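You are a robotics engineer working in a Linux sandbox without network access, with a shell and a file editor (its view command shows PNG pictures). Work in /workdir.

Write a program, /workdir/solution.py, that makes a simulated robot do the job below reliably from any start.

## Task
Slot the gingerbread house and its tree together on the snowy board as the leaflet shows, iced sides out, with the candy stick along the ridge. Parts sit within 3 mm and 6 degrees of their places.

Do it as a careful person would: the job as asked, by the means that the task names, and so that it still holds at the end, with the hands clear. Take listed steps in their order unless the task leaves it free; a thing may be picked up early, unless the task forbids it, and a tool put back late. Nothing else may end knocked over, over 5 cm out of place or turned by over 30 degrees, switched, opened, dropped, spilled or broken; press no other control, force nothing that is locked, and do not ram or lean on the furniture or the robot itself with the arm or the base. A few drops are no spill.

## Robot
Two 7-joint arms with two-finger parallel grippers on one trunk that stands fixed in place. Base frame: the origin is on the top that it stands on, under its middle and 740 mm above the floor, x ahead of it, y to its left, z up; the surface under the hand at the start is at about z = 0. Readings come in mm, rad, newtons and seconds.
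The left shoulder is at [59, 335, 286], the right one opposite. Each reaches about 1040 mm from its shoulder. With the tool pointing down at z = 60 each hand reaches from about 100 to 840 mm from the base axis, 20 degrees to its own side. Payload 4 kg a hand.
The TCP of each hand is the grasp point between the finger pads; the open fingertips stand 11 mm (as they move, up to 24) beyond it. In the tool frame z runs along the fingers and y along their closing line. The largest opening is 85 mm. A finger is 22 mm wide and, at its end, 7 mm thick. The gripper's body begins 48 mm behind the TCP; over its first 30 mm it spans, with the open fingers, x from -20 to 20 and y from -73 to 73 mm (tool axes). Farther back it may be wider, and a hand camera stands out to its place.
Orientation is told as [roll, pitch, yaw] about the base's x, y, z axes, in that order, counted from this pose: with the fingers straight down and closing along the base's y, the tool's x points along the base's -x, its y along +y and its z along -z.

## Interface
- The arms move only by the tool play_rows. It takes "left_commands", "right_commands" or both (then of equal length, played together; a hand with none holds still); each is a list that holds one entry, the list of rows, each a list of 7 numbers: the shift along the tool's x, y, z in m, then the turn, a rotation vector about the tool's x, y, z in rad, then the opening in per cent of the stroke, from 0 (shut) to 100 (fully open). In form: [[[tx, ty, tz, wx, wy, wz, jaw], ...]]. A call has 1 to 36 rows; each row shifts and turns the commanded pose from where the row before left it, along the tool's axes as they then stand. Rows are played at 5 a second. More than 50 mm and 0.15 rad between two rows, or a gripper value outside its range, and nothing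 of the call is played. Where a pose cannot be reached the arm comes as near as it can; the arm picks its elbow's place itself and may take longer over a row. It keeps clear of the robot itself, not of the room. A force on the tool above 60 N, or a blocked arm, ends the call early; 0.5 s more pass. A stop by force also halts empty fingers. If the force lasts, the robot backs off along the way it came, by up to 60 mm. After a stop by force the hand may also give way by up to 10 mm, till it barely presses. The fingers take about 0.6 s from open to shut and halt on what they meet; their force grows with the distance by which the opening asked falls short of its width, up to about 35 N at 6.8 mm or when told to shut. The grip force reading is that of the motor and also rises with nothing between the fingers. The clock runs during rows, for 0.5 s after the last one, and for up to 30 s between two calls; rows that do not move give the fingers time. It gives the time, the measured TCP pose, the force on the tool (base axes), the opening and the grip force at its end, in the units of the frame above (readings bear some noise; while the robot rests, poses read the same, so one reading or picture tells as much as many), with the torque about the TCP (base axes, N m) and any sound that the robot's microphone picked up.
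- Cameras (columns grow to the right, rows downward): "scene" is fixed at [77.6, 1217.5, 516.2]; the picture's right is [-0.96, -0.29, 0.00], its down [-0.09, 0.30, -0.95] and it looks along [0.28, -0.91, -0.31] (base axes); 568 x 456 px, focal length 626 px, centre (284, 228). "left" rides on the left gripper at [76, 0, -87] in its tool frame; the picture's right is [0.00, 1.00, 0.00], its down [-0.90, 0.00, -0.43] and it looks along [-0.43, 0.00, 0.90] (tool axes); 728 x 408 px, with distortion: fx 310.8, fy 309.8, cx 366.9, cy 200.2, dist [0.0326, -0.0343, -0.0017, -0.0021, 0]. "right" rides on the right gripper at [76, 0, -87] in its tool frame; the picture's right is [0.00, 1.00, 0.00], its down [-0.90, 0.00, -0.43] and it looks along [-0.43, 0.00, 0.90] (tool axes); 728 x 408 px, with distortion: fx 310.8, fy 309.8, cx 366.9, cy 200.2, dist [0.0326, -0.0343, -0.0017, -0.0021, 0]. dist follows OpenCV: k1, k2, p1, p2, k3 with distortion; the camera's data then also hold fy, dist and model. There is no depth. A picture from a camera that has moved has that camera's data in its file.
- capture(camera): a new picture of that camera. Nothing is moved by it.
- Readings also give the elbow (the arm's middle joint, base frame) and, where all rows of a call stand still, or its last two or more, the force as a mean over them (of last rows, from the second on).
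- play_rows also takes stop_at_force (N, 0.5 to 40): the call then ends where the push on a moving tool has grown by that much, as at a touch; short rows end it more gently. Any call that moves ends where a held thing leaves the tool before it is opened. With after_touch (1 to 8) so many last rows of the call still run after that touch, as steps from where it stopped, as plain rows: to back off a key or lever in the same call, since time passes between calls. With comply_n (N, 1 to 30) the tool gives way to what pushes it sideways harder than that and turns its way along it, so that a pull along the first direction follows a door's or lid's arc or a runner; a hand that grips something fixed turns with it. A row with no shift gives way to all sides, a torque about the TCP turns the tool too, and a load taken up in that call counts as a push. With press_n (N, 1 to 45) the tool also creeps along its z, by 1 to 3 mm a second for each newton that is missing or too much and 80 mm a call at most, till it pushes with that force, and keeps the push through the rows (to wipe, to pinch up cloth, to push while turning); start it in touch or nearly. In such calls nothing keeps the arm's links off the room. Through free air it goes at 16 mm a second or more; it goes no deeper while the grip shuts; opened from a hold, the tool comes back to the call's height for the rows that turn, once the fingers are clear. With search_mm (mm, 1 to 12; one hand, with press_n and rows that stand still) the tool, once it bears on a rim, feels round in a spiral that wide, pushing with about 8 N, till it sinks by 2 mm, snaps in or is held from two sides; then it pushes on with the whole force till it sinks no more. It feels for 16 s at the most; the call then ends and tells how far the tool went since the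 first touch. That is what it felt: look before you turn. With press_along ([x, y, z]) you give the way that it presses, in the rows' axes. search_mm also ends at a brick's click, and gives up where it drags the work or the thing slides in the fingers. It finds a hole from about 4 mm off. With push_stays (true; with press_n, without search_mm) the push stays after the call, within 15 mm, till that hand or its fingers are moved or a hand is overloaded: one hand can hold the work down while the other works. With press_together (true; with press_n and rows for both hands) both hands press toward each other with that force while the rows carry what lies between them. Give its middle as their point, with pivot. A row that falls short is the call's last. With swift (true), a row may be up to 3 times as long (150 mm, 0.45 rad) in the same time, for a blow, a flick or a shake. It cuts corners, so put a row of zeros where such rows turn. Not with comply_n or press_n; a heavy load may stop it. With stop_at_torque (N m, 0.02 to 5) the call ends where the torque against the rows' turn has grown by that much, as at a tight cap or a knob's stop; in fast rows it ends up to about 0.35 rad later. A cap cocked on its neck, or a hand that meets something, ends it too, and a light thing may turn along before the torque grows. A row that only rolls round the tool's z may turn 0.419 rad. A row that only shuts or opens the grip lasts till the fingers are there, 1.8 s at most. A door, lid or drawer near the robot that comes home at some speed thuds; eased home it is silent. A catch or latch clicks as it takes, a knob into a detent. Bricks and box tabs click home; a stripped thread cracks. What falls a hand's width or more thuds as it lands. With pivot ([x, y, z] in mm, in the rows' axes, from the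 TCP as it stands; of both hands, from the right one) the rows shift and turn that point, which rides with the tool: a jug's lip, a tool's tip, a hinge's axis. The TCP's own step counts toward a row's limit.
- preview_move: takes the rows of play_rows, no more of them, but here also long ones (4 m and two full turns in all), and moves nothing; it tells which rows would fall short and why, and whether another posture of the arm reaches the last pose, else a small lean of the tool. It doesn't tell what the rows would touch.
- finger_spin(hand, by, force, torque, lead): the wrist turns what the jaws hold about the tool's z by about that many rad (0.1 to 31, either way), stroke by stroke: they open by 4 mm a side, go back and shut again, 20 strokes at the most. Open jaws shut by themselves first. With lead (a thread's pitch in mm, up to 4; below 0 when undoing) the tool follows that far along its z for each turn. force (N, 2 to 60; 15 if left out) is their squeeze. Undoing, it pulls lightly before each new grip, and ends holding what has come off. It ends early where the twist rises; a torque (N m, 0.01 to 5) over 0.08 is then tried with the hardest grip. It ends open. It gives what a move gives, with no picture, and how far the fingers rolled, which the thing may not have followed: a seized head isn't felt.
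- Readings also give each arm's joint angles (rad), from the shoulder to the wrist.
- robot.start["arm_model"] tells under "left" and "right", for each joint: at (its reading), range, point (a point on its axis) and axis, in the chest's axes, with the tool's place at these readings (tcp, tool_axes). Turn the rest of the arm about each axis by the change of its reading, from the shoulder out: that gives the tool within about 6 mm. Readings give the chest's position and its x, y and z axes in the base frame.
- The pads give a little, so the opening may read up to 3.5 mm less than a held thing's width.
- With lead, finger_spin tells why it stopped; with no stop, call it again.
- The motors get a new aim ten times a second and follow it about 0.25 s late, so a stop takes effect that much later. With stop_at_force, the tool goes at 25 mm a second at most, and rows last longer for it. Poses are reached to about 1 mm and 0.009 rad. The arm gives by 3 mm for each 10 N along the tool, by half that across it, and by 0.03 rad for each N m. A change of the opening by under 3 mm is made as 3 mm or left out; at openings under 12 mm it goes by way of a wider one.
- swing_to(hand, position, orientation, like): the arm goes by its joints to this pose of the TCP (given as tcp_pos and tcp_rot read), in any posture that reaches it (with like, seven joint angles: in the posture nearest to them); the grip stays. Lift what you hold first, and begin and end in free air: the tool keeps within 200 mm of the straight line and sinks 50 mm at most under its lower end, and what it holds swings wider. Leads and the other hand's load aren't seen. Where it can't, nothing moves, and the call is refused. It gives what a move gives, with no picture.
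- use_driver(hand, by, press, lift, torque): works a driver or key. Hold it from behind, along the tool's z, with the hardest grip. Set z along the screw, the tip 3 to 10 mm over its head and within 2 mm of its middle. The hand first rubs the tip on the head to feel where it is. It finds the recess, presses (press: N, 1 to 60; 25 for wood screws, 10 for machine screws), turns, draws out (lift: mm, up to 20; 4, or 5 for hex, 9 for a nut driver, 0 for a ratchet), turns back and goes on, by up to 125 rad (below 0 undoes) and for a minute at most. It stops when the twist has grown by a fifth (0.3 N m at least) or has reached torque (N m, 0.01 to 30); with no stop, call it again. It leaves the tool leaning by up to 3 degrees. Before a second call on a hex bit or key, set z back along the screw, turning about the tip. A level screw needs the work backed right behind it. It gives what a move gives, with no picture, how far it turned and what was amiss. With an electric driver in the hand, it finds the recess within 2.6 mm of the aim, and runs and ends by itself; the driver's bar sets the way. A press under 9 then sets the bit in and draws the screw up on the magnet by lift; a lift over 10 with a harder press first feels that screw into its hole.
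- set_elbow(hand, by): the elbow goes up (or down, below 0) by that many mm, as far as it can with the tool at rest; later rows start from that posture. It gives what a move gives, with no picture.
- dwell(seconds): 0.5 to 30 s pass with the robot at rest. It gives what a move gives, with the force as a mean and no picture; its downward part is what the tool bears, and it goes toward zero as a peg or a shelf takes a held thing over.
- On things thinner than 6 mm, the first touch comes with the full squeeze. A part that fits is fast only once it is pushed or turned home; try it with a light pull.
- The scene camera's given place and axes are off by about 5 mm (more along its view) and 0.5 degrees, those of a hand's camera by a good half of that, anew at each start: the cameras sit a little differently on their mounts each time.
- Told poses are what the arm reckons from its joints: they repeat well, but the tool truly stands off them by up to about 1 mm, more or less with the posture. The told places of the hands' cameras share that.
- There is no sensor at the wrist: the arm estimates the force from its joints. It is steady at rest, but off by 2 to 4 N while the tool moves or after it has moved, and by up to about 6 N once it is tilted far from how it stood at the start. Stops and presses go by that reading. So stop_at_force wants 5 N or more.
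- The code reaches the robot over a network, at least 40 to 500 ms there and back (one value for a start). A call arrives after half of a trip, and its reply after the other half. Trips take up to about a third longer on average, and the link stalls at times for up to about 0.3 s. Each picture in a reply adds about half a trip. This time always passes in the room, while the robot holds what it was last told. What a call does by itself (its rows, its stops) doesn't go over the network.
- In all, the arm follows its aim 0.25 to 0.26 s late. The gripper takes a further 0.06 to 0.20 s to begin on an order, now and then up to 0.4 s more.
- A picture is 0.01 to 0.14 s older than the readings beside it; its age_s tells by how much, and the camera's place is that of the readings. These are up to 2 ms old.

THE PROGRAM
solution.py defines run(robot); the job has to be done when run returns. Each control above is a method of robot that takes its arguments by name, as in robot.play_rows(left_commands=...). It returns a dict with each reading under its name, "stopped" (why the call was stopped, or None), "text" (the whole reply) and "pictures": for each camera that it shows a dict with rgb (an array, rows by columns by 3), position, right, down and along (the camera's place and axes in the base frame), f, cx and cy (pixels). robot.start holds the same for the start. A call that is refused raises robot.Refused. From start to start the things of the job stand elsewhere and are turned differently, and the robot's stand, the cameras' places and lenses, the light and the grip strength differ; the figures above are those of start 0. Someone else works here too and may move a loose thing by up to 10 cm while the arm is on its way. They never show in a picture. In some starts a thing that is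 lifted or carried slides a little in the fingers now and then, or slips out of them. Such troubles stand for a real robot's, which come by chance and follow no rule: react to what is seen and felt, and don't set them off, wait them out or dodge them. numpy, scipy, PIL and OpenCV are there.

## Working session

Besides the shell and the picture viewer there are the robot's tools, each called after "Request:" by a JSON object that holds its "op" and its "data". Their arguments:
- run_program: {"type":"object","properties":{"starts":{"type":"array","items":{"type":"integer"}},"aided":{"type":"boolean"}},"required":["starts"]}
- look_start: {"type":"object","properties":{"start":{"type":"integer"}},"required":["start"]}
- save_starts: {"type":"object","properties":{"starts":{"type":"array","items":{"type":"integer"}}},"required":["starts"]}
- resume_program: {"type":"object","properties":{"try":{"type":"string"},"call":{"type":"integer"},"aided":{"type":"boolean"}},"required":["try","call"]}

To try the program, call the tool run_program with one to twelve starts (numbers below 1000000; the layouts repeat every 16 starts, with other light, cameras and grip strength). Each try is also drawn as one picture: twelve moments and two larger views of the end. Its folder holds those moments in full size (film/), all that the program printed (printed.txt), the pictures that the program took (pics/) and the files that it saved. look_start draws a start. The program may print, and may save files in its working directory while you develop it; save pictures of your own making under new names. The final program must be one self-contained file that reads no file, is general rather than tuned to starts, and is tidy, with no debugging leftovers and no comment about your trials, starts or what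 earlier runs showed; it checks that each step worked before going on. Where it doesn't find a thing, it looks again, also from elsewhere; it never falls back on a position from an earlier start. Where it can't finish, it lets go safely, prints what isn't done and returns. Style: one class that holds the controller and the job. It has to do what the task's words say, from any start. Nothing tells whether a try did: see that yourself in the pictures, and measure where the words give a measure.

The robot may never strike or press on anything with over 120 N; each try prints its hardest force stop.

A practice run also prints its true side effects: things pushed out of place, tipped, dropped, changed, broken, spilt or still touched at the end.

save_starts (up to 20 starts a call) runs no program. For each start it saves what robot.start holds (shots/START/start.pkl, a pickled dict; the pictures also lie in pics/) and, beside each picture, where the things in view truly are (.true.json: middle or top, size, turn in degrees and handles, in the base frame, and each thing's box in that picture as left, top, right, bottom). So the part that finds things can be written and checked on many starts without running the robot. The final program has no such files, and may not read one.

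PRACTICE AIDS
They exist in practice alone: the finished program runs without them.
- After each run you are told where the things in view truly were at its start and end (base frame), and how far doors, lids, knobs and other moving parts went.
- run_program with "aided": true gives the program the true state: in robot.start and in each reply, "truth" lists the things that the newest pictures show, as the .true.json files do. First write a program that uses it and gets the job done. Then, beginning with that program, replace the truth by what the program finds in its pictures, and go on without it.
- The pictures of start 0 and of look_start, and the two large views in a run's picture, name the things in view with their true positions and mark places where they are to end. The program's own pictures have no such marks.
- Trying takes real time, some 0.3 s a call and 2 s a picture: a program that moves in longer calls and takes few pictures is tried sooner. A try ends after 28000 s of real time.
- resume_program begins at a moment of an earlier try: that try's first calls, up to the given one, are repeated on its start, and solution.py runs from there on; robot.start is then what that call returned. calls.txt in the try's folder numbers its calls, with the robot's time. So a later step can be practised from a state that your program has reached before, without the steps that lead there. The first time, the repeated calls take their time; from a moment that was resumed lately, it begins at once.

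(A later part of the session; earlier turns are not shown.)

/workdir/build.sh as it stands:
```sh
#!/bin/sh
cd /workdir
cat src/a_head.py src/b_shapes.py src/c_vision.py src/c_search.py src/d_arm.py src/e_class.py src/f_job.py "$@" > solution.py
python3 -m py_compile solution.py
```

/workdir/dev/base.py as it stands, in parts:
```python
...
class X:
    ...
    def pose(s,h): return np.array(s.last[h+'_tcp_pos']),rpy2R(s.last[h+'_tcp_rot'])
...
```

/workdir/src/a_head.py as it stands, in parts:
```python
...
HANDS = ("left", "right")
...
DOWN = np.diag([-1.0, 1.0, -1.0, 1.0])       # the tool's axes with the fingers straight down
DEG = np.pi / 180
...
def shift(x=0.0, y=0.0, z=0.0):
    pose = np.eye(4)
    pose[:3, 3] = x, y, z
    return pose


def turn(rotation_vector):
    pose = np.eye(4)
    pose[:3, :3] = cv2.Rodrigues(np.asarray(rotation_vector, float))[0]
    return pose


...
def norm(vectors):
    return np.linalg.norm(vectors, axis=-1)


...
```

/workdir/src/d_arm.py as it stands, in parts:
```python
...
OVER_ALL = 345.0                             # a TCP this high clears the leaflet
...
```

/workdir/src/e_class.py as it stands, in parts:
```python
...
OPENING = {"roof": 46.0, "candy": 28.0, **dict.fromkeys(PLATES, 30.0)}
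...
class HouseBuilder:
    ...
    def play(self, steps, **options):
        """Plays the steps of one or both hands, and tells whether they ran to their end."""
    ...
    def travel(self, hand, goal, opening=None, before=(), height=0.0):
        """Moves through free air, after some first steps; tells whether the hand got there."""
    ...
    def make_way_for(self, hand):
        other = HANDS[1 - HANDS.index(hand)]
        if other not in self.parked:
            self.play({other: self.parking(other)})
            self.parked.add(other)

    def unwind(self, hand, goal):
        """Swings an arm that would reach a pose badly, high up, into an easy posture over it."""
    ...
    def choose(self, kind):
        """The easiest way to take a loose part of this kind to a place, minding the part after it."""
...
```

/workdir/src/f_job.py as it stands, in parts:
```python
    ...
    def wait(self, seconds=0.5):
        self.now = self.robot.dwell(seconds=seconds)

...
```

```bash
cd /workdir; cut -c1-250 runs/009_start0/trace.txt | head -130; for s in 2 8; do echo; cut -c1-330 runs/009_start$s/trace.txt | head -24; done
```

```text
10 22.4 take_stock True board s0.98 err[-3.8, -0.1, -1.4] tilt0; wall s0.96 err[0.0, 3.7, -0.2] tilt0; gable s0.96 err[0.4, 2.9, 0.7] tilt0; roof s0.90 err[-0.3, -3.4, 0.2] tilt0; short tree s0.86 err[0.2, 4.6, -0.4] tilt0; roof s0.84 err[0.7, 5.0, -
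10 22.4 next_plan  wall right place 0 cost 4 grip [0.0, 0.0, 52.0, 0.0, -0.0, 179.1]
20 41.6 calibrate False right [76.1, -2.1, -84.5] board s0.98 err[-3.8, -0.1, -1.4] tilt0
29 54.6 take_stock True board s0.98 err[-2.6, 0.5, -3.7] tilt0; gable s0.90 err[1.1, 2.2, -1.5] tilt0; wall s0.88 err[1.0, 3.1, -1.8] tilt0; short tree s0.87 err[1.1, 3.0, -1.1] tilt0; tall tree s0.86 err[-0.7, -2.9, -1.3] tilt0; roof s0.84 err[0.6, 
29 54.6 next_plan  wall right place 0 cost 5 grip [0.0, 0.0, 52.0, 0.0, -0.0, 0.0]
39 72.5 calibrate True right [76.3, 1.8, -81.6] board s0.98 err[0.7, -0.2, -5.0] tilt0
45 80.4 close_in True wall s0.87 err[-0.3, 0.1, -3.3] tilt0
47 84.6 squeeze True 6.8 4.9N
50 88.1 look_at_load  wall s0.87 err[-0.3, 0.1, -4.0] tilt1 moved[0.2, 0.0, -0.8, -0.4, 0.1, 0.1] o6.8
53 90.1 look_at_load  wall s0.87 err[0.0, -0.4, -3.7] tilt0 moved[0.0, 0.2, 0.1, -0.3, 0.1, -0.0] o6.8
53 90.1 bring True board s0.98 err[0.2, 0.1, -4.6] tilt0 corr[0.0, -0.0, 0.0, -0.0, -0.0, -0.0]
56 94.0 look_at_load  wall s0.87 err[0.0, -0.4, -3.8] tilt0 moved[0.0, 0.3, -0.0, -0.1, 0.2, -0.1] o6.8
56 94.0 slot_in True off[0.2, -0.4, 0.8, 0.1, 0.0, -0.1] f[1.1, 2.0, 3.6]
61 99.4 check True wall s0.89 err[-0.7, 0.1, -4.2] tilt0 place 0 off[0.3, -0.4, 0.9, 0.1, 0.3, -0.1]
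61 99.4 next_plan  wall right place 1 cost 7 grip [0.0, 0.0, 52.0, 0.0, -0.0, 0.0]
67 107.4 close_in True wall s0.93 err[0.1, -0.2, -2.9] tilt0
69 111.6 squeeze True 6.8 4.7N
72 118.5 look_at_load  wall s0.93 err[-0.3, 0.3, -4.6] tilt0 moved[0.4, 0.1, -1.5, -0.2, -0.0, -0.2] o6.8
75 120.7 look_at_load  wall s0.93 err[0.3, 0.9, -4.1] tilt0 moved[0.3, 0.2, -1.3, -0.2, -0.1, -0.1] o6.8
75 120.7 bring True board s0.98 err[1.5, 0.2, -4.2] tilt0 corr[0.0, 0.0, 0.0, 0.0, 0.0, -0.0]
78 124.6 look_at_load  wall s0.93 err[-0.2, 0.2, -4.9] tilt0 moved[-0.1, 0.1, -1.5, -0.3, 0.2, -0.1] o6.8
78 124.6 slot_in True off[-0.3, 0.0, -0.6, -0.1, 0.2, 0.0] f[-0.4, 0.2, 2.1]
83 129.6 check True wall s0.85 err[-0.0, 0.1, -4.8] tilt0 place 1 off[-0.0, 0.8, 0.3, 0.3, 0.3, 0.1]
83 129.6 next_plan  gable right place 1 cost 4 grip [0.0, 0.0, 94.0, 0.0, -0.0, 179.1]
89 137.7 close_in True gable s0.90 err[0.2, -0.8, -3.0] tilt0
91 142.4 squeeze True 6.8 4.3N
94 146.9 look_at_load  gable s0.90 err[0.3, -0.5, -1.7] tilt0 moved[0.1, 0.1, 1.8, 0.3, 0.2, -0.0] o6.8
97 149.0 look_at_load  gable s0.90 err[0.6, -0.6, -1.6] tilt0 moved[0.1, 0.1, 1.7, 0.4, 0.2, 0.1] o6.8
97 149.0 bring True board s0.98 err[0.6, 0.2, -5.0] tilt0 corr[-0.4, -0.4, -0.0, -0.0, -0.0, 0.4]
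   ! 98 154.2 stopped in row 22 (right hand): the force on the tool changed by as much as was asked; the commanded pose now lies on the row's line, as far along as the tool got []
100 155.3 look_at_load  gable s0.90 err[-0.2, -0.5, -2.0] tilt0 moved[0.1, 0.1, 2.0, 0.4, 0.3, 0.2] o6.8
100 155.3 slot_in True off[0.6, -1.4, 2.6, -0.2, 0.0, 0.4] f[-1.1, 1.7, -1.6]
105 160.9 check True gable s0.79 err[-0.6, 0.0, -3.2] tilt0 place 1 off[0.3, -0.6, 0.9, 0.1, -0.1, 0.2]
105 160.9 next_plan  gable right place 0 cost 6 grip [0.0, 0.0, 94.0, 0.0, -0.0, 179.1]
111 167.4 close_in True gable s0.96 err[-0.3, -0.8, -3.2] tilt0
113 172.2 squeeze True 6.8 4.9N
116 177.0 look_at_load  gable s0.96 err[0.4, -0.8, -1.9] tilt0 moved[-0.0, 0.0, 1.6, 0.4, 0.2, 0.1] o6.8
119 179.3 look_at_load  gable s0.96 err[1.2, -0.7, -2.4] tilt1 moved[0.0, -0.0, 1.7, 0.3, 0.2, 0.0] o6.8
119 179.3 bring True board s0.98 err[0.8, 0.0, -4.9] tilt0 corr[0.8, 0.1, -0.0, 0.0, 0.0, 0.3]
122 185.5 look_at_load  gable s0.96 err[-0.0, -0.8, -2.2] tilt0 moved[-0.7, -0.0, 2.5, 0.2, -0.0, 0.1] o6.8
122 185.5 slot_in True off[1.0, 0.1, 2.4, -0.1, -0.6, 0.2] f[-0.1, 0.8, 5.2]
127 191.3 check True gable s0.80 err[1.0, -0.1, -3.7] tilt0 place 0 off[1.2, 0.3, 0.6, -0.0, -0.1, 0.3]
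127 191.3 next_plan  roof right place 1 cost 9 grip [-6.2, 0.0, 34.4, 0.0, -19.9, 0.0]
133 197.9 close_in True roof s0.81 err[0.4, 0.3, -3.3] tilt0
135 202.4 squeeze True 21.6 2.0N
138 209.1 look_at_load  roof s0.81 err[1.7, 0.6, -4.9] tilt40 moved[1.5, 0.3, -1.4, 0.1, -0.8, 0.2] o21.3
141 211.5 look_at_load  roof s0.81 err[1.4, 0.1, -4.2] tilt39 moved[1.7, 0.2, -1.5, 0.1, -2.0, 0.2] o21.3
141 211.5 bring True board s0.98 err[0.8, 0.4, -4.5] tilt0 corr[-1.1, -0.2, -0.9, -0.6, -0.0, 0.7]
144 215.9 look_at_load  roof s0.81 err[0.9, 0.7, -3.5] tilt40 moved[1.8, 0.2, -0.3, -0.0, -2.3, 0.5] o21.6
144 215.9 slot_in True off[-1.0, -0.4, -1.1, -0.8, -0.3, 0.9] f[-0.5, 1.1, 1.6]
149 221.3 check True roof s0.79 err[1.8, 0.3, -2.6] tilt40 place 1 off[-0.5, 0.4, 0.1, -0.6, 0.4, 1.0]
149 221.3 next_plan  roof right place 0 cost 17 grip [6.2, 0.0, 34.4, 0.0, 19.9, 0.0]
155 229.7 close_in True roof s0.82 err[-1.2, -0.8, -3.9] tilt0
157 234.4 squeeze True 21.3 2.2N
160 239.2 look_at_load  roof s0.82 err[-1.1, -0.0, -4.4] tilt40 moved[-0.2, 0.0, -1.1, -0.4, -0.6, 0.1] o21.3
163 241.7 look_at_load  roof s0.82 err[-1.7, -0.3, -5.2] tilt39 moved[-0.1, 0.0, -1.1, -0.5, -0.5, 0.0] o21.3
163 241.7 bring True board s0.98 err[0.9, -0.1, -4.7] tilt0 corr[0.6, -0.7, -0.5, 0.6, -0.0, 0.7]
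166 245.8 look_at_load  roof s0.82 err[-2.1, -0.1, -4.3] tilt40 moved[-0.1, -0.1, -1.2, -0.3, -0.7, 0.1] o21.3
166 245.8 slot_in True off[0.4, -1.1, -2.0, 0.8, -0.2, 0.8] f[1.3, 1.8, -0.1]
171 251.9 check True roof s0.85 err[-2.2, -0.3, -2.5] tilt40 place 0 off[-0.8, -0.6, 0.6, 0.7, 0.1, 0.8]
171 251.9 next_plan  candy right place 0 cost 19 grip [-7.0, 0.0, 20.7, 0.0, -19.9, 0.0]
177 259.7 close_in True candy s0.70 err[-0.9, -0.1, -0.8] tilt90
179 264.8 squeeze True 9.6 34.4N
182 269.6 look_at_load  candy s0.70 err[-1.1, -0.6, -1.1] tilt90 moved[0.1, 0.3, -0.1, 0.0, 1.1, -0.3] o9.6
185 272.5 look_at_load  candy s0.70 err[-0.8, -0.1, -1.7] tilt89 moved[0.1, 0.2, -0.7, 0.0, 1.7, -0.4] o9.6
185 272.5 bring True board s0.98 err[0.6, 1.5, -4.8] tilt0 corr[0.9, 0.9, -0.0, -0.0, -0.0, -0.8]
   ! 186 274.7 stopped in row 7 (right hand): the force on the tool changed by as much as was asked; the commanded pose now lies on the row's line, as far along as the tool got []
188 275.8 look_at_load  candy s0.70 err[-1.3, -0.2, -1.6] tilt88 moved[0.1, 0.3, -0.6, 0.0, 1.7, -0.2] o9.6
188 275.8 slot_in False off[0.8, 0.5, 8.3, -0.2, -0.0, -0.6] f[-0.1, 0.9, -1.2]
191 278.2 look_at_load  candy s0.70 err[-1.2, 0.5, -1.4] tilt88 moved[0.1, 0.3, -0.1, 0.0, 1.1, -0.2] o9.6
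194 280.3 look_at_load  candy s0.70 err[-0.9, 0.6, -2.1] tilt89 moved[0.1, 0.2, -0.7, 0.0, 1.8, -0.3] o9.6
194 280.3 bring True board s0.98 err[0.3, 1.6, -4.9] tilt0 corr[0.6, 1.5, -0.0, -0.0, -0.0, -1.4]
   ! 195 282.9 stopped in row 7 (right hand): the force on the tool changed by as much as was asked; the commanded pose now lies on the row's line, as far along as the tool got []
197 283.9 look_at_load  candy s0.70 err[-1.4, 0.5, -2.2] tilt88 moved[0.1, 0.2, -0.8, 0.0, 1.7, -0.2] o9.6
197 283.9 slot_in True off[1.1, 1.8, 7.8, 0.2, -0.0, -1.4] f[0.2, 1.2, -2.1]
202 289.0 check True candy s0.82 err[0.1, -0.4, -3.8] tilt90 place None off[4.3, -0.4, 0.0, 0.1, 0.2, 0.5]
202 289.0 next_plan  candy right place 0 cost 2 grip [0.0, 0.0, 20.5, 0.0, -0.0, 0.0]
205 292.2 close_in False candy s0.95 err[-0.3, -1.6, -8.9] tilt90
214 303.7 take_stock False board s0.98 err[-1.8, 0.0, -2.8] tilt0; short tree s0.85 err[-1.4, -3.0, 0.1] tilt0; tall tree s0.81 err[-1.8, 3.0, -0.4] tilt0 missing ['candy']
219 316.2 take_stock False board s0.98 err[-1.7, 0.1, -2.5] tilt0; tall tree s0.81 err[1.8, -3.0, -0.4] tilt0; short tree s0.72 err[-1.4, -2.9, 0.2] tilt0 missing ['candy']
223 322.2 take_stock False board s0.98 err[-1.7, 0.3, -2.6] tilt0; tall tree s0.80 err[0.5, -2.6, -0.6] tilt0; short tree s0.68 err[-1.6, -2.4, 0.2] tilt0 missing ['candy']
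227 330.2 take_stock True board s0.98 err[-1.7, 0.4, -2.4] tilt0; tall tree s0.81 err[0.4, -2.6, -0.8] tilt0; short tree s0.64 err[-1.6, -2.4, 0.1] tilt0; candy s0.44 err[31.5, 155.9, -118.2] tilt90F missing []
227 330.2 next_plan  candy right place 0 cost 4 grip [0.0, 0.0, 20.5, 0.0, -0.0, 0.0]
231 344.0 close_in False candy s0.00 err[34.5, 159.5, -121.0] tilt90
240 355.1 take_stock False board s0.98 err[-2.0, 0.8, -1.0] tilt0; tall tree s0.86 err[0.1, -2.8, 0.2] tilt0; short tree s0.84 err[3.2, 2.4, 0.5] tilt0 missing ['candy']
244 359.9 take_stock False board s0.98 err[-2.1, 0.6, -0.9] tilt0; tall tree s0.86 err[0.1, -2.8, 0.2] tilt0; short tree s0.76 err[3.2, 2.1, 0.5] tilt0 missing ['candy']
248 365.3 take_stock False board s0.98 err[-2.1, 0.7, -1.2] tilt0; tall tree s0.84 err[-0.1, -2.5, 0.1] tilt0; short tree s0.76 err[-3.4, -2.0, 0.6] tilt0 missing ['candy']
252 373.5 take_stock False board s0.98 err[-2.1, 0.7, -1.3] tilt0; tall tree s0.85 err[-0.1, -2.6, -0.1] tilt0; short tree s0.69 err[3.0, 1.9, 0.2] tilt0 missing ['candy']
256 382.4 take_stock True board s0.98 err[-2.1, 0.4, -1.9] tilt0; tall tree s0.85 err[0.0, 2.7, -0.0] tilt0; short tree s0.72 err[1.9, 1.9, -0.1] tilt0; candy s0.42 err[-22.7, 164.6, 105.1] tilt90F missing []
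256 382.4 next_plan  short tree right place 0 cost 5 grip [0.0, 0.0, 56.0, 0.0, -0.0, 179.1]
263 399.8 close_in True short tree s0.83 err[0.3, -1.0, -1.1] tilt0
265 404.7 squeeze True 6.5 27.1N
268 408.9 look_at_load  short tree s0.83 err[-0.1, -0.8, -4.1] tilt1 moved[-0.1, -0.1, -2.7, 0.1, -0.0, -0.0] o6.5
271 411.4 look_at_load  short tree s0.83 err[0.2, -0.8, -4.3] tilt1 moved[-0.1, 0.1, -2.7, 0.1, 0.1, 0.1] o6.5
271 411.4 bring True board s0.98 err[-0.3, 2.0, -1.9] tilt0 corr[0.0, 0.0, 0.0, 0.0, 0.0, 0.0]
   ! 272 414.4 stopped in row 10 (right hand): the force on the tool changed by as much as was asked; the commanded pose now lies on the row's line, as far along as the tool got []
274 415.5 look_at_load  short tree s0.83 err[0.7, -0.4, -4.1] tilt0 moved[0.2, 0.1, -2.8, 0.2, -0.2, 0.2] o6.5
274 415.5 slot_in True off[-1.0, 0.1, 2.2, 0.0, -0.1, 0.2] f[1.2, -0.1, -2.9]
279 421.9 check True short tree s0.81 err[1.0, 0.2, -2.2] tilt0 place 0 off[-0.0, 0.3, 0.3, -0.5, 0.4, -0.4]
279 421.9 next_plan  tall tree right place 0 cost 5 grip [0.0, 0.0, 90.5, 0.0, -0.0, 179.1]
285 428.7 close_in True tall tree s0.83 err[0.3, -0.5, -1.3] tilt0
287 432.5 squeeze True 6.8 2.6N
290 437.1 look_at_load  tall tree s0.83 err[0.5, -0.2, -1.1] tilt0 moved[-0.1, -0.2, 0.0, 0.1, -0.1, -0.1] o6.5
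293 439.8 look_at_load  tall tree s0.83 err[1.0, -0.5, -2.7] tilt0 moved[-0.0, -0.3, -1.0, -0.0, -0.1, 0.1] o6.5
293 439.8 bring True board s0.98 err[0.1, -0.2, -5.1] tilt0 corr[-0.3, 0.6, -0.0, 0.0, -0.0, 0.0]
296 446.4 look_at_load  tall tree s0.83 err[0.9, 0.1, -2.4] tilt0 moved[0.0, -0.2, -0.5, -0.0, -0.2, 0.1] o6.5
296 446.4 slot_in True off[0.0, 0.5, 3.0, 0.0, -0.2, -0.0] f[-1.4, -0.1, 3.8]
301 452.1 check True tall tree s0.84 err[-0.0, -0.7, -4.9] tilt0 place 0 off[-1.3, 1.2, -0.0, -0.2, -0.1, -0.0]
301 452.1 next_plan  None

8 6.9 take_stock False  missing ['wall', 'wall', 'gable', 'gable', 'roof', 'roof', 'candy', 'short tree', 'tall tree']
12 11.2 take_stock True board s0.98 err[-1.0, -1.8, 0.7] tilt0; short tree s0.88 err[1.1, 1.2, 0.7] tilt0; tall tree s0.85 err[0.3, 2.2, 0.7] tilt0; wall s0.85 err[-0.5, -2.3, 1.0] tilt0; gable s0.84 err[-0.5, -1.3, 1.8] tilt0; gable s0.83 err[-0.9, -2.2, 1.4] tilt0; wall s0.82 err[-1.8, -1.8, 0.8] tilt0; roof s0.63 err[-2.6, -1
12 11.2 next_plan  wall right place 1 cost 5 grip [0.0, 0.0, 52.0, 0.0, -0.0, 179.1]
22 29.8 calibrate True right [75.1, -3.7, -93.4] board s0.98 err[0.1, 0.4, 2.3] tilt0
28 37.2 close_in True wall s0.80 err[-0.5, 0.7, 2.2] tilt0
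30 41.3 squeeze False 5.3 29.1N
41 57.3 take_stock True board s0.98 err[-0.7, -1.3, 0.9] tilt0; gable s0.86 err[1.2, -1.1, 0.6] tilt0; tall tree s0.84 err[-1.0, 1.8, 0.3] tilt0; short tree s0.84 err[1.6, 0.9, 0.2] tilt0; wall s0.83 err[1.2, -1.7, 0.9] tilt0; gable s0.79 err[-2.4, -0.8, 0.5] tilt0; roof s0.67 err[-3.5, -0.8, 0.2] tilt0; roof s0.59 err[2.4, -1.3
41 57.3 next_plan  wall right place 1 cost 4 grip [0.0, 0.0, 52.0, 0.0, -0.0, 179.1]
48 70.2 close_in True wall s0.87 err[0.3, -0.1, 1.0] tilt0
50 75.7 squeeze False 5.5 1.4N
61 90.4 take_stock True board s0.98 err[-0.7, -1.2, 0.5] tilt0; short tree s0.89 err[1.8, 1.0, 0.3] tilt0; gable s0.85 err[1.5, -0.9, 0.4] tilt0; tall tree s0.84 err[-1.4, 1.8, 0.0] tilt0; wall s0.82 err[1.5, -1.8, 0.5] tilt0; wall s0.82 err[-1.6, -1.6, 0.4] tilt0; gable s0.81 err[-2.6, -1.1, 0.7] tilt0; roof s0.67 err[-3.8, -1.
61 90.4 next_plan  wall right place 1 cost 4 grip [0.0, 0.0, 52.0, 0.0, -0.0, 179.1]
68 102.8 close_in True wall s0.87 err[0.0, 0.9, 1.1] tilt0
70 107.3 squeeze False 5.9 0.1N
81 121.0 take_stock True board s0.98 err[-0.7, -1.4, 1.3] tilt0; tall tree s0.85 err[-1.1, 2.2, 0.6] tilt0; short tree s0.84 err[1.7, 1.1, 0.6] tilt0; wall s0.84 err[0.7, -1.8, 1.6] tilt0; gable s0.82 err[1.1, -1.3, 1.3] tilt0; gable s0.81 err[-2.3, -1.3, 0.9] tilt0; wall s0.81 err[-2.1, -2.1, 0.9] tilt0; roof s0.66 err[-3.9, -1
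81 121.0 next_plan  wall right place 1 cost 4 grip [0.0, 0.0, 52.0, 0.0, -0.0, 179.1]
88 134.1 close_in True wall s0.90 err[-0.7, 0.0, 1.2] tilt0
90 138.6 squeeze False 5.5 0.4N
101 152.8 take_stock True board s0.98 err[-0.7, -1.2, 1.0] tilt0; gable s0.86 err[1.3, -1.2, 0.8] tilt0; wall s0.84 err[0.9, -1.9, 1.2] tilt0; short tree s0.83 err[1.6, 0.7, 0.5] tilt0; tall tree s0.83 err[-1.3, 2.1, 0.4] tilt0; wall s0.81 err[-2.3, -2.2, 0.8] tilt0; gable s0.81 err[-2.2, -1.0, 0.9] tilt0; roof s0.65 err[-3.5, -
101 152.8 next_plan  wall right place 1 cost 4 grip [0.0, 0.0, 52.0, 0.0, -0.0, 179.1]
108 165.6 close_in True wall s0.88 err[-0.4, 0.1, 1.4] tilt0
110 170.2 squeeze False 5.5 1.0N
121 185.2 take_stock True board s0.98 err[-0.4, -1.6, 1.3] tilt0; tall tree s0.88 err[-0.9, 2.4, 0.6] tilt0; gable s0.85 err[1.0, -1.5, 1.1] tilt0; wall s0.83 err[1.1, -2.3, 1.3] tilt0; short tree s0.83 err[1.4, 0.8, 0.4] tilt0; gable s0.81 err[-1.9, -1.0, 0.6] tilt0; wall s0.79 err[-1.9, -2.0, 0.7] tilt0; roof s0.67 err[-3.4, -
121 185.2 next_plan  wall right place 1 cost 4 grip [0.0, 0.0, 52.0, 0.0, -0.0, 179.1]

10 12.7 take_stock True board s0.96 err[2.6, 0.1, -2.5] tilt0; gable s0.86 err[-1.5, 2.3, -0.9] tilt0; wall s0.86 err[-1.3, 2.6, -1.2] tilt0; wall s0.85 err[-0.9, 1.8, -0.3] tilt0; short tree s0.84 err[-0.9, 2.0, -0.6] tilt0; tall tree s0.80 err[2.3, -2.6, -0.7] tilt0; gable s0.80 err[-1.1, 2.6, -0.1] tilt0; roof s0.68 err[-1.4,
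10 12.7 next_plan  wall right place 1 cost 4 grip [0.0, 0.0, 52.0, 0.0, -0.0, 179.1]
20 31.1 calibrate False right [75.6, -5.0, -86.9] board s0.96 err[2.6, 0.1, -2.5] tilt0
29 44.2 take_stock True board s0.96 err[0.8, 1.5, -1.7] tilt0; wall s0.89 err[-2.3, 0.1, -0.2] tilt0; gable s0.86 err[-1.5, -0.5, 0.3] tilt0; short tree s0.85 err[2.0, -0.2, -0.2] tilt0; tall tree s0.84 err[2.6, -0.0, -0.0] tilt0; gable s0.82 err[-2.0, 1.0, -0.0] tilt0; wall s0.72 err[-1.9, -0.1, -0.4] tilt0; roof s0.68 err[1.9,
29 44.2 next_plan  wall right place 1 cost 4 grip [0.0, 0.0, 52.0, 0.0, -0.0, 179.1]
39 61.9 calibrate True right [76.5, -1.7, -89.2] board s0.96 err[-1.1, 0.5, -1.2] tilt0
45 69.5 close_in True wall s0.90 err[0.3, -0.8, -0.0] tilt0
47 73.9 squeeze False 5.6 23.2N
58 89.4 take_stock True board s0.96 err[0.1, 0.7, 0.3] tilt0; gable s0.86 err[-1.1, -0.8, 1.5] tilt0; short tree s0.83 err[-0.4, -0.0, 0.9] tilt0; tall tree s0.81 err[1.9, 0.2, 0.7] tilt0; wall s0.80 err[-2.1, 1.0, 1.5] tilt0; gable s0.79 err[-0.3, 0.2, 1.2] tilt0; wall s0.75 err[-0.3, 0.0, 0.7] tilt0; roof s0.64 err[1.0, -0.8, 
58 89.4 next_plan  wall right place 1 cost 4 grip [0.0, 0.0, 52.0, 0.0, -0.0, 179.1]
65 102.9 close_in True wall s0.95 err[0.5, -0.2, 0.9] tilt0
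67 107.3 squeeze False 5.9 1.2N
78 121.5 take_stock True board s0.96 err[0.2, 1.0, -0.0] tilt0; short tree s0.86 err[-0.8, -0.2, 0.7] tilt0; wall s0.85 err[-1.8, -0.0, 1.4] tilt0; gable s0.85 err[-0.9, -0.9, 1.3] tilt0; tall tree s0.82 err[1.7, 0.3, 0.7] tilt0; gable s0.77 err[-0.8, 0.1, 1.0] tilt0; wall s0.75 err[-1.0, -0.3, 0.6] tilt0; roof s0.60 err[0.6, -0
78 121.5 next_plan  wall right place 1 cost 4 grip [0.0, 0.0, 52.0, 0.0, -0.0, 179.1]
85 133.8 close_in True wall s0.85 err[0.3, -1.6, 0.6] tilt0
87 138.3 squeeze True 6.8 0.0N
90 141.8 look_at_load  wall s0.85 err[36.9, 3.8, 0.7] tilt13 moved[-0.0, -0.0, 0.0, -0.0, 0.0, -0.0] o5.6
90 141.8 bring False board s0.96 err[0.2, 1.0, -0.0] tilt0 corr[-0.0, 0.0, -0.0, -0.0, -0.0, -0.0]
101 154.9 take_stock True board s0.96 err[0.3, 0.9, 0.2] tilt0; gable s0.86 err[-0.7, -1.2, 1.0] tilt0; tall tree s0.85 err[1.4, 0.6, 0.5] tilt0; short tree s0.84 err[-0.4, -0.1, 0.9] tilt0; gable s0.77 err[0.0, 0.4, 1.6] tilt0; wall s0.74 err[-1.0, 0.1, 1.0] tilt0; roof s0.60 err[0.4, -0.2, 0.4] tilt0; roof s0.53 err[0.5, 0.7, 
101 154.9 next_plan  wall right place 1 cost 4 grip [0.0, 0.0, 52.0, 0.0, -0.0, 179.1]
108 169.9 close_in True wall s0.87 err[0.8, -0.8, 1.9] tilt13
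110 174.3 squeeze False 5.9 1.0N
   ! 113 179.8 None ['right hand out of reach, approached as far as the arm can: row 6 (row 6: joint 6 at its end (1 is at the shoulder); short by 12.0 mm and 0.0 rad)']
   ! 114 182.1 None ['left hand out of reach, approached as far as the arm can: row 8 (row 8: the arm would meet the other arm; short by 45.0 mm and 0.087 rad)']
```

View /workdir/runs/009_start0/film.png

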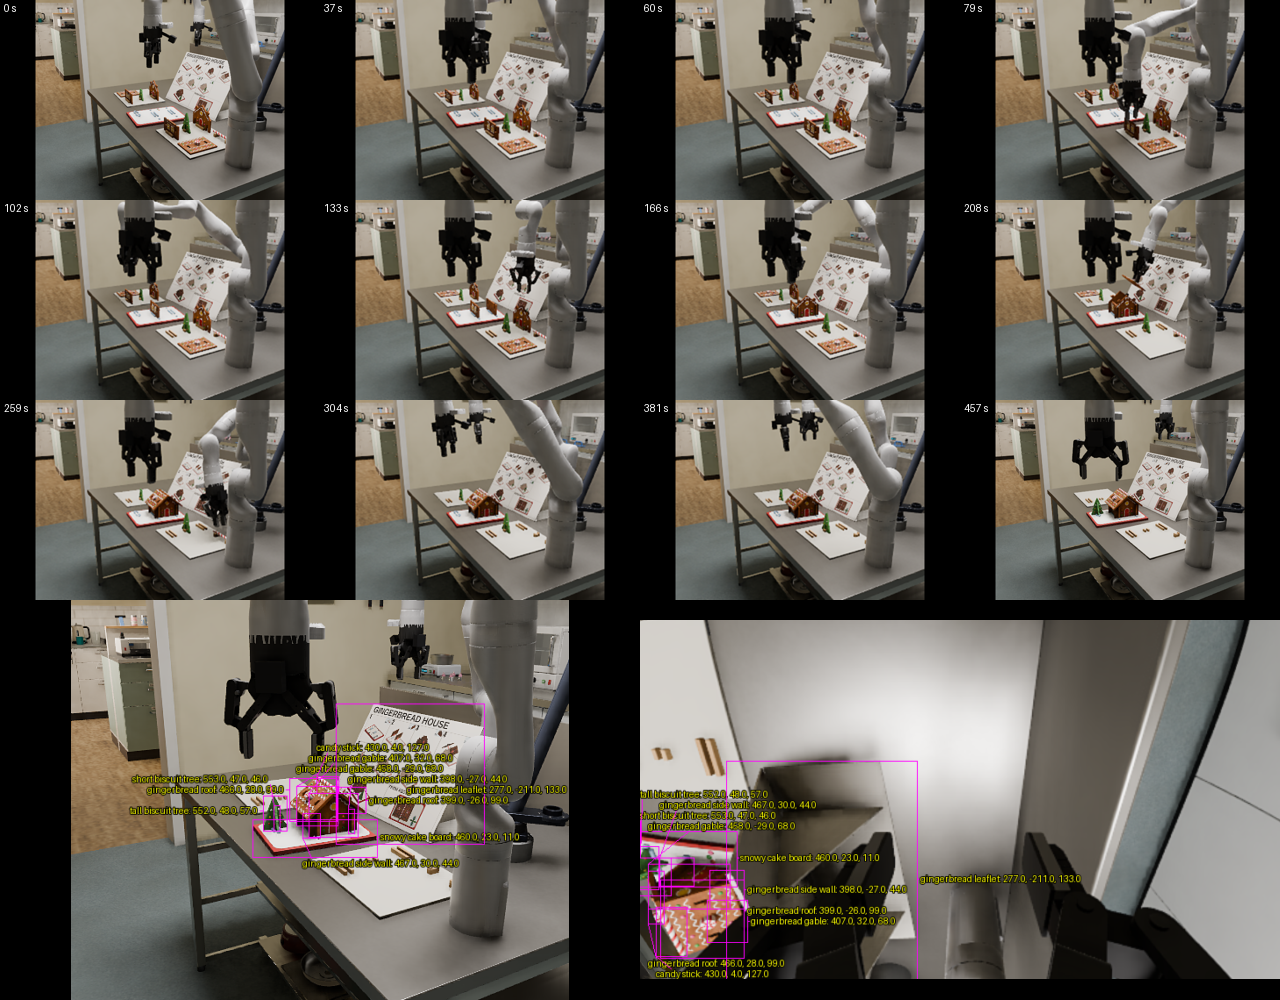

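```bash
cd /workdir; cat > dev/exp3.py <<'E'

NAMES={'snowy cake board':'board','gingerbread side wall':'wall','gingerbread gable':'gable','gingerbread roof':'roof','short biscuit tree':'short tree','tall biscuit tree':'tall tree','candy stick':'candy'}
def run(robot):
    b=HouseBuilder(robot); out=[]
    for t in robot.start['truth']:
        k=NAMES.get(t['name'])
        if not k: continue
        c=np.array(t['centre']); yaw=t['yaw']*DEG
        P=shift(*c)@turn(Z*(yaw+np.pi/2)) if k=='candy' else shift(c[0],c[1],t['foot_top_z'][0])@turn(Z*yaw)
        r=Record(kind=k,pose=P,place=None,fallen=False)
        if k=='board': b.board=r
        elif all(norm(p.pose[:3,3]-P[:3,3])>5 for p in b.parts): b.parts.append(r)
    for h in HANDS: b.unwind(h,shift(300,200 if h=='left' else -200,OVER_ALL)@DOWN)
    first=True
    try:
      for kind,asks,methods,reps in (('wall',(6.6,6.3,6.05),'ABC',3),('roof',(20.8,20.4),'AC',3),('candy',(9.4,9.1,8.8),'A',2),('gable',(5.8,),'A',6)):
        plan=b.choose(kind); hand=plan.hand; b.make_way_for(hand); a=plan.pick
        b.travel(hand,a@shift(z=-70),OPENING[kind],height=OVER_ALL*first); first=False; b.play({hand:[(a@shift(z=-25),None,30),(a,None,8)]})
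        for w in asks:
            for m in methods:
                res=[]
                for _ in range(reps):
                    b.play({hand:[(a,w+8 if m=='A' else OPENING[kind],5),(a,None,5)]})
                    b.play({hand:[(a,w+8,5)]*(m=='B')+[(a,w,5),(a,None,5)]})
                    if b.now[hand+'_opening']>w+2: b.wait(); res.append('late')
                    res.append((b.now[hand+'_opening'],b.now[hand+'_grip_force']))
                out.append(f'{kind} {w} {m} {res}')
        b.play({hand:[(a,OPENING[kind],5),(a,None,5),(a,None,5),(a@shift(z=-70),None,30)]})
    finally: open('trace.txt','w').write('\n'.join(out)+'\n')
E
./build.sh dev/exp3.py
```

```text
(no output)
```

Request:
{"op": "run_program", "data": {"starts": [2,8,7], "aided": true}}

```text
start 2: the program ran to its end; ended at 158 s after 115 calls; force stops 0; side effects: none; picture: runs/010_start2/film.png
truly, at the start (base frame, mm): snowy cake board middle [504.0, -24.0, 11.0], turned 138.0 degrees; gingerbread side wall middle [703.0, -161.0, 38.0], turned 132.0 degrees; gingerbread gable middle [588.0, -266.0, 62.0], turned 132.0 degrees; gingerbread roof middle [762.0, -286.0, 18.0], turned 132.0 degrees; short biscuit tree middle [648.0, -212.0, 40.0], turned 132.0 degrees; gingerbread side wall middle [371.0, 173.0, 38.0], turned 135.0 degrees; gingerbread gable middle [262.0, 64.0, 62.0], turned 135.0 degrees; gingerbread roof middle [250.0, 238.0, 18.0], turned 135.0 degrees; tall biscuit tree middle [318.0, 120.0, 51.0], turned 135.0 degrees; candy stick middle [163.0, 156.0, 25.0], turned -136.0 degrees; gingerbread leaflet middle [273.0, -195.0, 133.0], turned 135.0 degrees; second gingerbread board middle [272.0, 159.0, 12.0], turned 135.0 degrees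; first gingerbread board middle [684.0, -260.0, 10.0], turned 132.0 degrees
truly, at the end (base frame, mm): snowy cake board middle [504.0, -24.0, 11.0], turned 138.0 degrees; gingerbread side wall middle [704.0, -162.0, 38.0], turned 132.0 degrees; gingerbread gable middle [589.0, -265.0, 62.0], turned 132.0 degrees; gingerbread roof middle [763.0, -287.0, 18.0], turned 132.0 degrees; short biscuit tree middle [648.0, -212.0, 40.0], turned 132.0 degrees; gingerbread side wall middle [372.0, 173.0, 38.0], turned 135.0 degrees; gingerbread gable middle [262.0, 64.0, 62.0], turned 135.0 degrees; gingerbread roof middle [250.0, 239.0, 18.0], turned 135.0 degrees; tall biscuit tree middle [319.0, 120.0, 51.0], turned 135.0 degrees; candy stick middle [163.0, 157.0, 25.0], turned -136.0 degrees; first gingerbread board middle [684.0, -260.0, 10.0], turned 132.0 degrees; gingerbread leaflet middle [273.0, -195.0, 133.0], turned 135.0 degrees

start 8: the program ran to its end; ended at 156 s after 117 calls; force stops 0; side effects: none; picture: runs/010_start8/film.png
truly, at the start (base frame, mm): snowy cake board middle [468.0, 3.0, 11.0], turned -114.0 degrees; gingerbread side wall middle [668.0, -124.0, 38.0], turned 135.0 degrees; gingerbread gable middle [559.0, -233.0, 62.0], turned 135.0 degrees; gingerbread roof middle [764.0, -228.0, 18.0], turned 111.0 degrees; short biscuit tree middle [615.0, -177.0, 40.0], turned 135.0 degrees; gingerbread side wall middle [346.0, 203.0, 38.0], turned 133.0 degrees; gingerbread gable middle [233.0, 97.0, 62.0], turned 133.0 degrees; gingerbread roof middle [227.0, 272.0, 18.0], turned 133.0 degrees; tall biscuit tree middle [291.0, 152.0, 51.0], turned 133.0 degrees; candy stick middle [137.0, 192.0, 25.0],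 turned -138.0 degrees; gingerbread leaflet middle [263.0, -227.0, 133.0], turned 146.0 degrees; second gingerbread board middle [247.0, 192.0, 12.0], turned 133.0 degrees; first gingerbread board middle [654.0, -223.0, 10.0], turned 135.0 degrees
truly, at the end (base frame, mm): snowy cake board middle [468.0, 3.0, 11.0], turned -114.0 degrees; gingerbread side wall middle [668.0, -124.0, 38.0], turned 135.0 degrees; gingerbread gable middle [559.0, -233.0, 62.0], turned 135.0 degrees; gingerbread roof middle [764.0, -231.0, 18.0], turned 111.0 degrees; short biscuit tree middle [615.0, -177.0, 40.0], turned 135.0 degrees; gingerbread side wall middle [346.0, 202.0, 38.0], turned 133.0 degrees; gingerbread gable middle [233.0, 96.0, 62.0], turned 133.0 degrees; gingerbread roof middle [226.0, 272.0, 18.0], turned 133.0 degrees; tall biscuit tree middle [291.0, 151.0, 51.0], turned 133.0 degrees; candy stick middle [136.0, 192.0, 25.0], turned -138.0 degrees; second gingerbread board middle [246.0, 192.0, 12.0], turned 133.0 degrees; gingerbread leaflet middle [263.0, -227.0, 133.0], turned 146.0 degrees

start 7: the program ran to its end; ended at 175 s after 115 calls; force stops 0; side effects: none; picture: runs/010_start7/film.png
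truly, at the start (base frame, mm): snowy cake board middle [511.0, -18.0, 11.0], turned 127.0 degrees; gingerbread side wall middle [704.0, -159.0, 38.0], turned 135.0 degrees; gingerbread gable middle [594.0, -269.0, 62.0], turned 135.0 degrees; gingerbread roof middle [769.0, -281.0, 18.0], turned 135.0 degrees; short biscuit tree middle [651.0, -212.0, 40.0], turned 135.0 degrees; gingerbread side wall middle [371.0, 173.0, 38.0], turned 135.0 degrees; gingerbread gable middle [262.0, 64.0, 62.0], turned 135.0 degrees; gingerbread roof middle [235.0, 263.0, 18.0], turned -142.0 degrees; tall biscuit tree middle [318.0, 120.0, 51.0], turned 135.0 degrees; candy stick middle [163.0, 156.0, 25.0], turned -135.0 degrees; gingerbread leaflet middle [284.0, -241.0, 133.0], turned 135.0 degrees; second gingerbread board middle [272.0, 159.0, 12.0], turned 135.0 degrees; first gingerbread board middle [689.0, -258.0, 10.0], turned 135.0 degrees
truly, at the end (base frame, mm): snowy cake board middle [511.0, -18.0, 11.0], turned 127.0 degrees; gingerbread side wall middle [704.0, -159.0, 38.0], turned 135.0 degrees; gingerbread gable middle [594.0, -270.0, 62.0], turned 135.0 degrees; gingerbread roof middle [769.0, -281.0, 18.0], turned 135.0 degrees; short biscuit tree middle [651.0, -212.0, 40.0], turned 135.0 degrees; gingerbread side wall middle [371.0, 173.0, 38.0], turned 135.0 degrees; gingerbread gable middle [262.0, 64.0, 62.0], turned 135.0 degrees; gingerbread roof middle [235.0, 264.0, 18.0], turned -142.0 degrees; tall biscuit tree middle [318.0, 120.0, 51.0], turned 135.0 degrees; candy stick middle [162.0, 157.0, 25.0], turned 45.0 degrees; first gingerbread board middle [689.0, -258.0, 10.0], turned 135.0 degrees; gingerbread leaflet middle [284.0, -241.0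, 133.0], turned 135.0 degrees
```

```bash
cd /workdir; for s in 2 8 7; do echo == $s; cat runs/010_start$s/trace.txt; done; sed -n 14,34p runs/010_start2/calls.txt | tr '\n' ';'
```

```text
== 2
wall 6.6 A [(7.3, 0.1), (6.8, 1.7), (6.8, 3.4)]
wall 6.6 B [(7.7, 0.0), (7.3, 0.2), (7.7, 0.0)]
wall 6.6 C [(7.3, 0.1), (6.8, 0.8), (6.8, 2.8)]
wall 6.3 A [(6.8, 4.4), (6.8, 5.0), (5.5, 26.6)]
wall 6.3 B [(5.9, 0.1), (7.3, 0.1), (6.4, 0.0)]
wall 6.3 C [(6.4, 0.1), (5.9, 2.1), (5.9, 0.7)]
wall 6.05 A [(5.9, 0.2), (6.4, 0.1), (6.8, 0.0)]
wall 6.05 B [(5.9, 0.6), (5.9, 2.0), (5.9, 0.5)]
wall 6.05 C [(5.9, 0.1), (6.4, 0.0), (6.8, 0.0)]
roof 20.8 A [(21.6, 1.3), (21.6, 0.8), (21.1, 2.1)]
roof 20.8 C [(21.6, 0.9), (21.1, 2.5), (21.6, 1.3)]
roof 20.4 A [(21.1, 3.3), (21.1, 3.3), (21.6, 2.1)]
roof 20.4 C [(21.1, 3.0), (21.1, 3.5), (21.1, 3.0)]
candy 9.4 A [(9.9, 0.8), (9.9, 0.3)]
candy 9.1 A [(9.9, 3.7), (9.9, 1.8)]
candy 8.8 A [(9.7, 0.5), (9.9, 1.2)]
gable 5.8 A [(6.8, 3.4), (6.8, 4.4), (6.8, 5.1), (6.8, 5.5), (6.8, 6.3), (6.8, 5.9)]
== 8
wall 6.6 A [(6.8, 1.4), (6.8, 2.5), (7.8, 0.0)]
wall 6.6 B [(7.1, 0.2), (7.8, 0.0), (7.1, 0.4)]
wall 6.6 C [(6.8, 0.7), (6.8, 2.9), (7.8, 0.1)]
wall 6.3 A [(7.1, 0.2), (6.8, 1.7), (6.8, 3.4)]
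wall 6.3 B [(6.8, 3.3), (6.8, 0.2), (6.8, 2.1)]
wall 6.3 C [(6.8, 3.1), (6.8, 3.7), (6.8, 3.2)]
wall 6.05 A [(6.8, 4.5), (6.8, 4.2), (6.8, 3.9)]
wall 6.05 B [(6.8, 1.1), (6.8, 2.5), (6.8, 3.1)]
wall 6.05 C [(6.8, 3.6), (6.8, 4.1), (6.8, 4.4)]
roof 20.8 A [(21.1, 1.7), (21.1, 0.1), (21.1, 1.8)]
roof 20.8 C [(21.1, 0.4), (21.1, 0.7), (21.1, 0.1)]
roof 20.4 A [(21.1, 2.1), (20.8, 2.1), (21.1, 1.1)]
roof 20.4 C [(21.1, 2.4), (21.1, 0.2), (21.1, 2.1)]
candy 9.4 A [(9.6, 0.0), (9.9, 0.9)]
candy 9.1 A [(9.6, 30.2), (9.9, 1.2)]
candy 8.8 A [(9.9, 4.3), (9.9, 4.0)]
gable 5.8 A [(6.8, 3.7), (6.8, 3.9), (6.8, 4.4), (6.8, 4.3), (6.8, 4.4), (6.8, 4.4)]
== 7
wall 6.6 A [(7.1, 0.4), (6.8, 0.5), (6.8, 1.5)]
wall 6.6 B [(6.8, 0.5), (6.8, 1.5), (7.1, 0.5)]
wall 6.6 C [(6.8, 1.4), (6.8, 2.1), (6.8, 2.2)]
wall 6.3 A [(6.8, 1.9), (6.8, 2.5), (6.8, 1.7)]
wall 6.3 B [(6.8, 2.5), (6.8, 2.3), (6.8, 2.0)]
wall 6.3 C [(6.8, 2.1), (6.8, 1.8), (6.8, 2.3)]
wall 6.05 A [(6.8, 2.2), (6.8, 2.2), (6.8, 2.3)]
wall 6.05 B [(6.8, 2.0), (6.8, 1.9), (6.8, 0.9)]
wall 6.05 C [(6.8, 2.2), (6.8, 2.0), (6.8, 2.2)]
roof 20.8 A [(21.6, 1.7), (21.6, 0.3), (21.2, 1.2)]
roof 20.8 C [(21.6, 1.1), (21.2, 1.1), (21.6, 0.5)]
roof 20.4 A [(21.6, 1.8), (21.2, 2.2), (21.2, 2.1)]
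roof 20.4 C [(21.6, 2.1), (21.6, 2.4), (21.2, 1.5)]
candy 9.4 A [(10.0, 0.1), (10.0, 0.0)]
candy 9.1 A [(9.5, 2.8), (9.5, 0.9)]
candy 8.8 A [(9.5, 0.2), (9.5, 0.5)]
gable 5.8 A [(6.8, 2.5), (6.8, 3.1), (6.8, 2.7), (6.8, 2.2), (6.8, 2.1), (6.8, 2.5)]
14 22.6 s play_rows;15 24.0 s play_rows;16 25.4 s play_rows;17 26.7 s play_rows;18 28.1 s play_rows;19 29.4 s play_rows;20 30.8 s play_rows;21 32.2 s play_rows;22 33.5 s play_rows;23 34.9 s play_rows;24 36.1 s play_rows;25 37.4 s play_rows;26 38.8 s play_rows;27 39.9 s play_rows;28 40.9 s play_rows;29 42.5 s play_rows;30 43.6 s play_rows;31 44.9 s play_rows;32 45.9 s play_rows;33 47.3 s play_rows;34 48.4 s play_rows;
```

```bash
cd /workdir; for s in 1 3 5 6; do echo == $s; grep " shut \| in " runs/006_start$s/printed.txt | grep -v near | sed 's/.*\(shut\|in\) \(left\|right\).* o\([0-9.]*\).*/\1 \3/' | tr '\n' ' '; echo; done; grep squeeze runs/009_start2/trace.txt | cut -d' ' -f4- | tr '\n' ';'; echo;  grep squeeze runs/009_start8/trace.txt | cut -d' ' -f4- | tr '\n' ';'; grep -n "" runs/009_start2/calls.txt | sed -n 27,33p;  grep -n "" runs/009_start8/calls.txt | sed -n 44,49p; grep -n "" runs/009_start0/calls.txt | sed -n '45,48p;67,70p;263,266p;177,180p'
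```

```text
== 1
shut 6.4 in 6.4 shut 6.4 in  shut 5.6 56.9 carried right [336.9, 45.0, 166.5] q[1.02, 0.51, 0.13, 1.66, -0.08, 0.98, -0.87] f[-1.2, 0.8, -1.8] o0.0 stopped in row 9 (right hand): the held thing left the tool; the commanded pose is now the measured one [] stopped in row 9 (right hand): the held thing left the tool; the commanded pose is now the measured one shut 6.4 in  shut 19.2 in  shut 19.2 in  shut 10.0 in 10.0 shut 6.8 in  shut 6.8 in  
== 3
shut 4.8 in 4.3 shut 5.3 in 5.3 shut 5.3 in  shut 5.3 in  shut 17.3 in  shut 16.3 in  shut 9.6 in 9.6 shut 5.5 in 5.3 shut 6.0 in  
== 5
shut 6.0 in  shut 5.6 in  shut 6.0 in 6.0 shut 6.5 in  shut 20.4 in  shut 20.1 in  shut 10.0 in 9.5 shut 6.8 in 6.8 shut 6.5 in  
== 6
shut 6.4 in  shut 6.4 in  shut 5.6 in 5.6 shut 5.6 in  shut 20.0 in  shut 19.6 in  shut 10.0 in 9.6 shut 6.4 in 6.4 shut 6.4 in  
False 5.3 29.1N;False 5.5 1.4N;False 5.9 0.1N;False 5.5 0.4N;False 5.5 1.0N;False 5.9 0.0N;False 5.5 2.3N;False 5.5 0.3N;False 5.5 0.4N;False 5.5 1.9N;False 5.5 1.6N;False 5.9 0.1N;False 5.5 0.9N;False 5.5 0.9N;False 5.5 3.8N;False 5.5 1.5N;
False 5.6 23.2N;False 5.9 1.2N;True 6.8 0.0N;False 5.9 1.0N;False 5.9 1.8N;False 5.9 0.7N;False 5.9 1.0N;True 6.5 0.1N;False 5.9 2.5N;False 5.9 0.6N;False 5.9 0.5N;False 5.9 1.9N;False 5.9 2.0N;True 6.5 0.0N;False 5.9 0.8N;27:27 37.2 s dwell
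28:28 37.3 s capture
29:29 39.8 s play_rows
30:30 41.3 s play_rows
31:31 42.7 s play_rows
32:32 45.2 s play_rows
33:33 49.0 s play_rows
44:44 69.5 s dwell
45:45 69.6 s capture
46:46 72.2 s play_rows
47:47 73.9 s play_rows
48:48 75.3 s play_rows
49:49 77.4 s play_rows
45:45 80.5 s capture
46:46 83.2 s play_rows
47:47 84.6 s play_rows
48:48 87.0 s play_rows
67:67 107.5 s capture
68:68 110.2 s play_rows
69:69 111.6 s play_rows
70:70 117.4 s play_rows
177:177 259.7 s capture
178:178 262.3 s play_rows
179:179 264.8 s play_rows
180:180 268.6 s play_rows
263:263 399.9 s capture
264:264 403.3 s play_rows
265:265 404.7 s play_rows
266:266 407.8 s play_rows
```

```bash
cd /workdir; python3 - <<'E'
s=open('dev/exp3.py').read()
i=s.index("    first=True")
s=s[:i]+'''    first=True; rng=np.random.default_rng(int(b.board.pose[0,3])); mode=int(b.board.pose[0,3]) in (504,468)
    n=0
    try:
      for kind in (['candy'] if mode else ['wall','wall','short tree','tall tree','gable','gable']):
        plan=b.choose(kind); hand=plan.hand; b.make_way_for(hand); a=plan.pick; plan.part.place=plan.place
        b.travel(hand,a@shift(z=-70),OPENING[kind],height=OVER_ALL*first); first=False; b.play({hand:[(a@shift(z=-25),None,30),(a,None,8)]})
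        W=10 if mode else 7
        for k in range(75 if mode else 22):
            under=round(rng.uniform(0.5,1.8),2); off=rng.choice([0,0,.5,1])*(-1)**k; yaw=rng.choice([0,0,1.5])*(-1)**k
            wide=rng.choice([W+3.5,W+7,28]); chain=rng.random()<.4; tail=rng.choice([0,1,3]); guard=rng.random()<.3
            p=a@shift(y=off)@turn(Z*yaw*DEG)
            b.play({hand:[(b.aim[hand],28 if chain else wide,5),(p,None,5)]},**(dict(stop_at_force=8) if guard else {}))
            t=b.now['t']; o=b.now[hand+'_opening']
            b.play({hand:[(p,wide,5)]*int(chain)+[(p,W-under,5)]+[(p,None,5)]*tail})
            r=(b.now[hand+'_opening'],b.now[hand+'_grip_force'],round(b.now['t']-t,1)); b.wait()
            out.append(repr((kind,k,under,float(off),float(yaw),float(wide),int(chain),int(tail),int(guard),o,*r,b.now[hand+'_opening'],b.now[hand+'_grip_force']))); n+=1
            if not mode and b.now[hand+'_grip_force']>12 and b.now[hand+'_opening']<6.3 or n>70 and not mode: break
        b.play({hand:[(b.aim[hand],OPENING[kind],5),(a,None,5),(a,None,5),(a@shift(z=-70),None,30)]})
        if n>70: break
    finally: open('trace.txt','w').write('\\n'.join(out)+'\\n')
'''
open('dev/exp4.py','w').write(s)
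E
./build.sh dev/exp4.py
```

```text
(no output)
```

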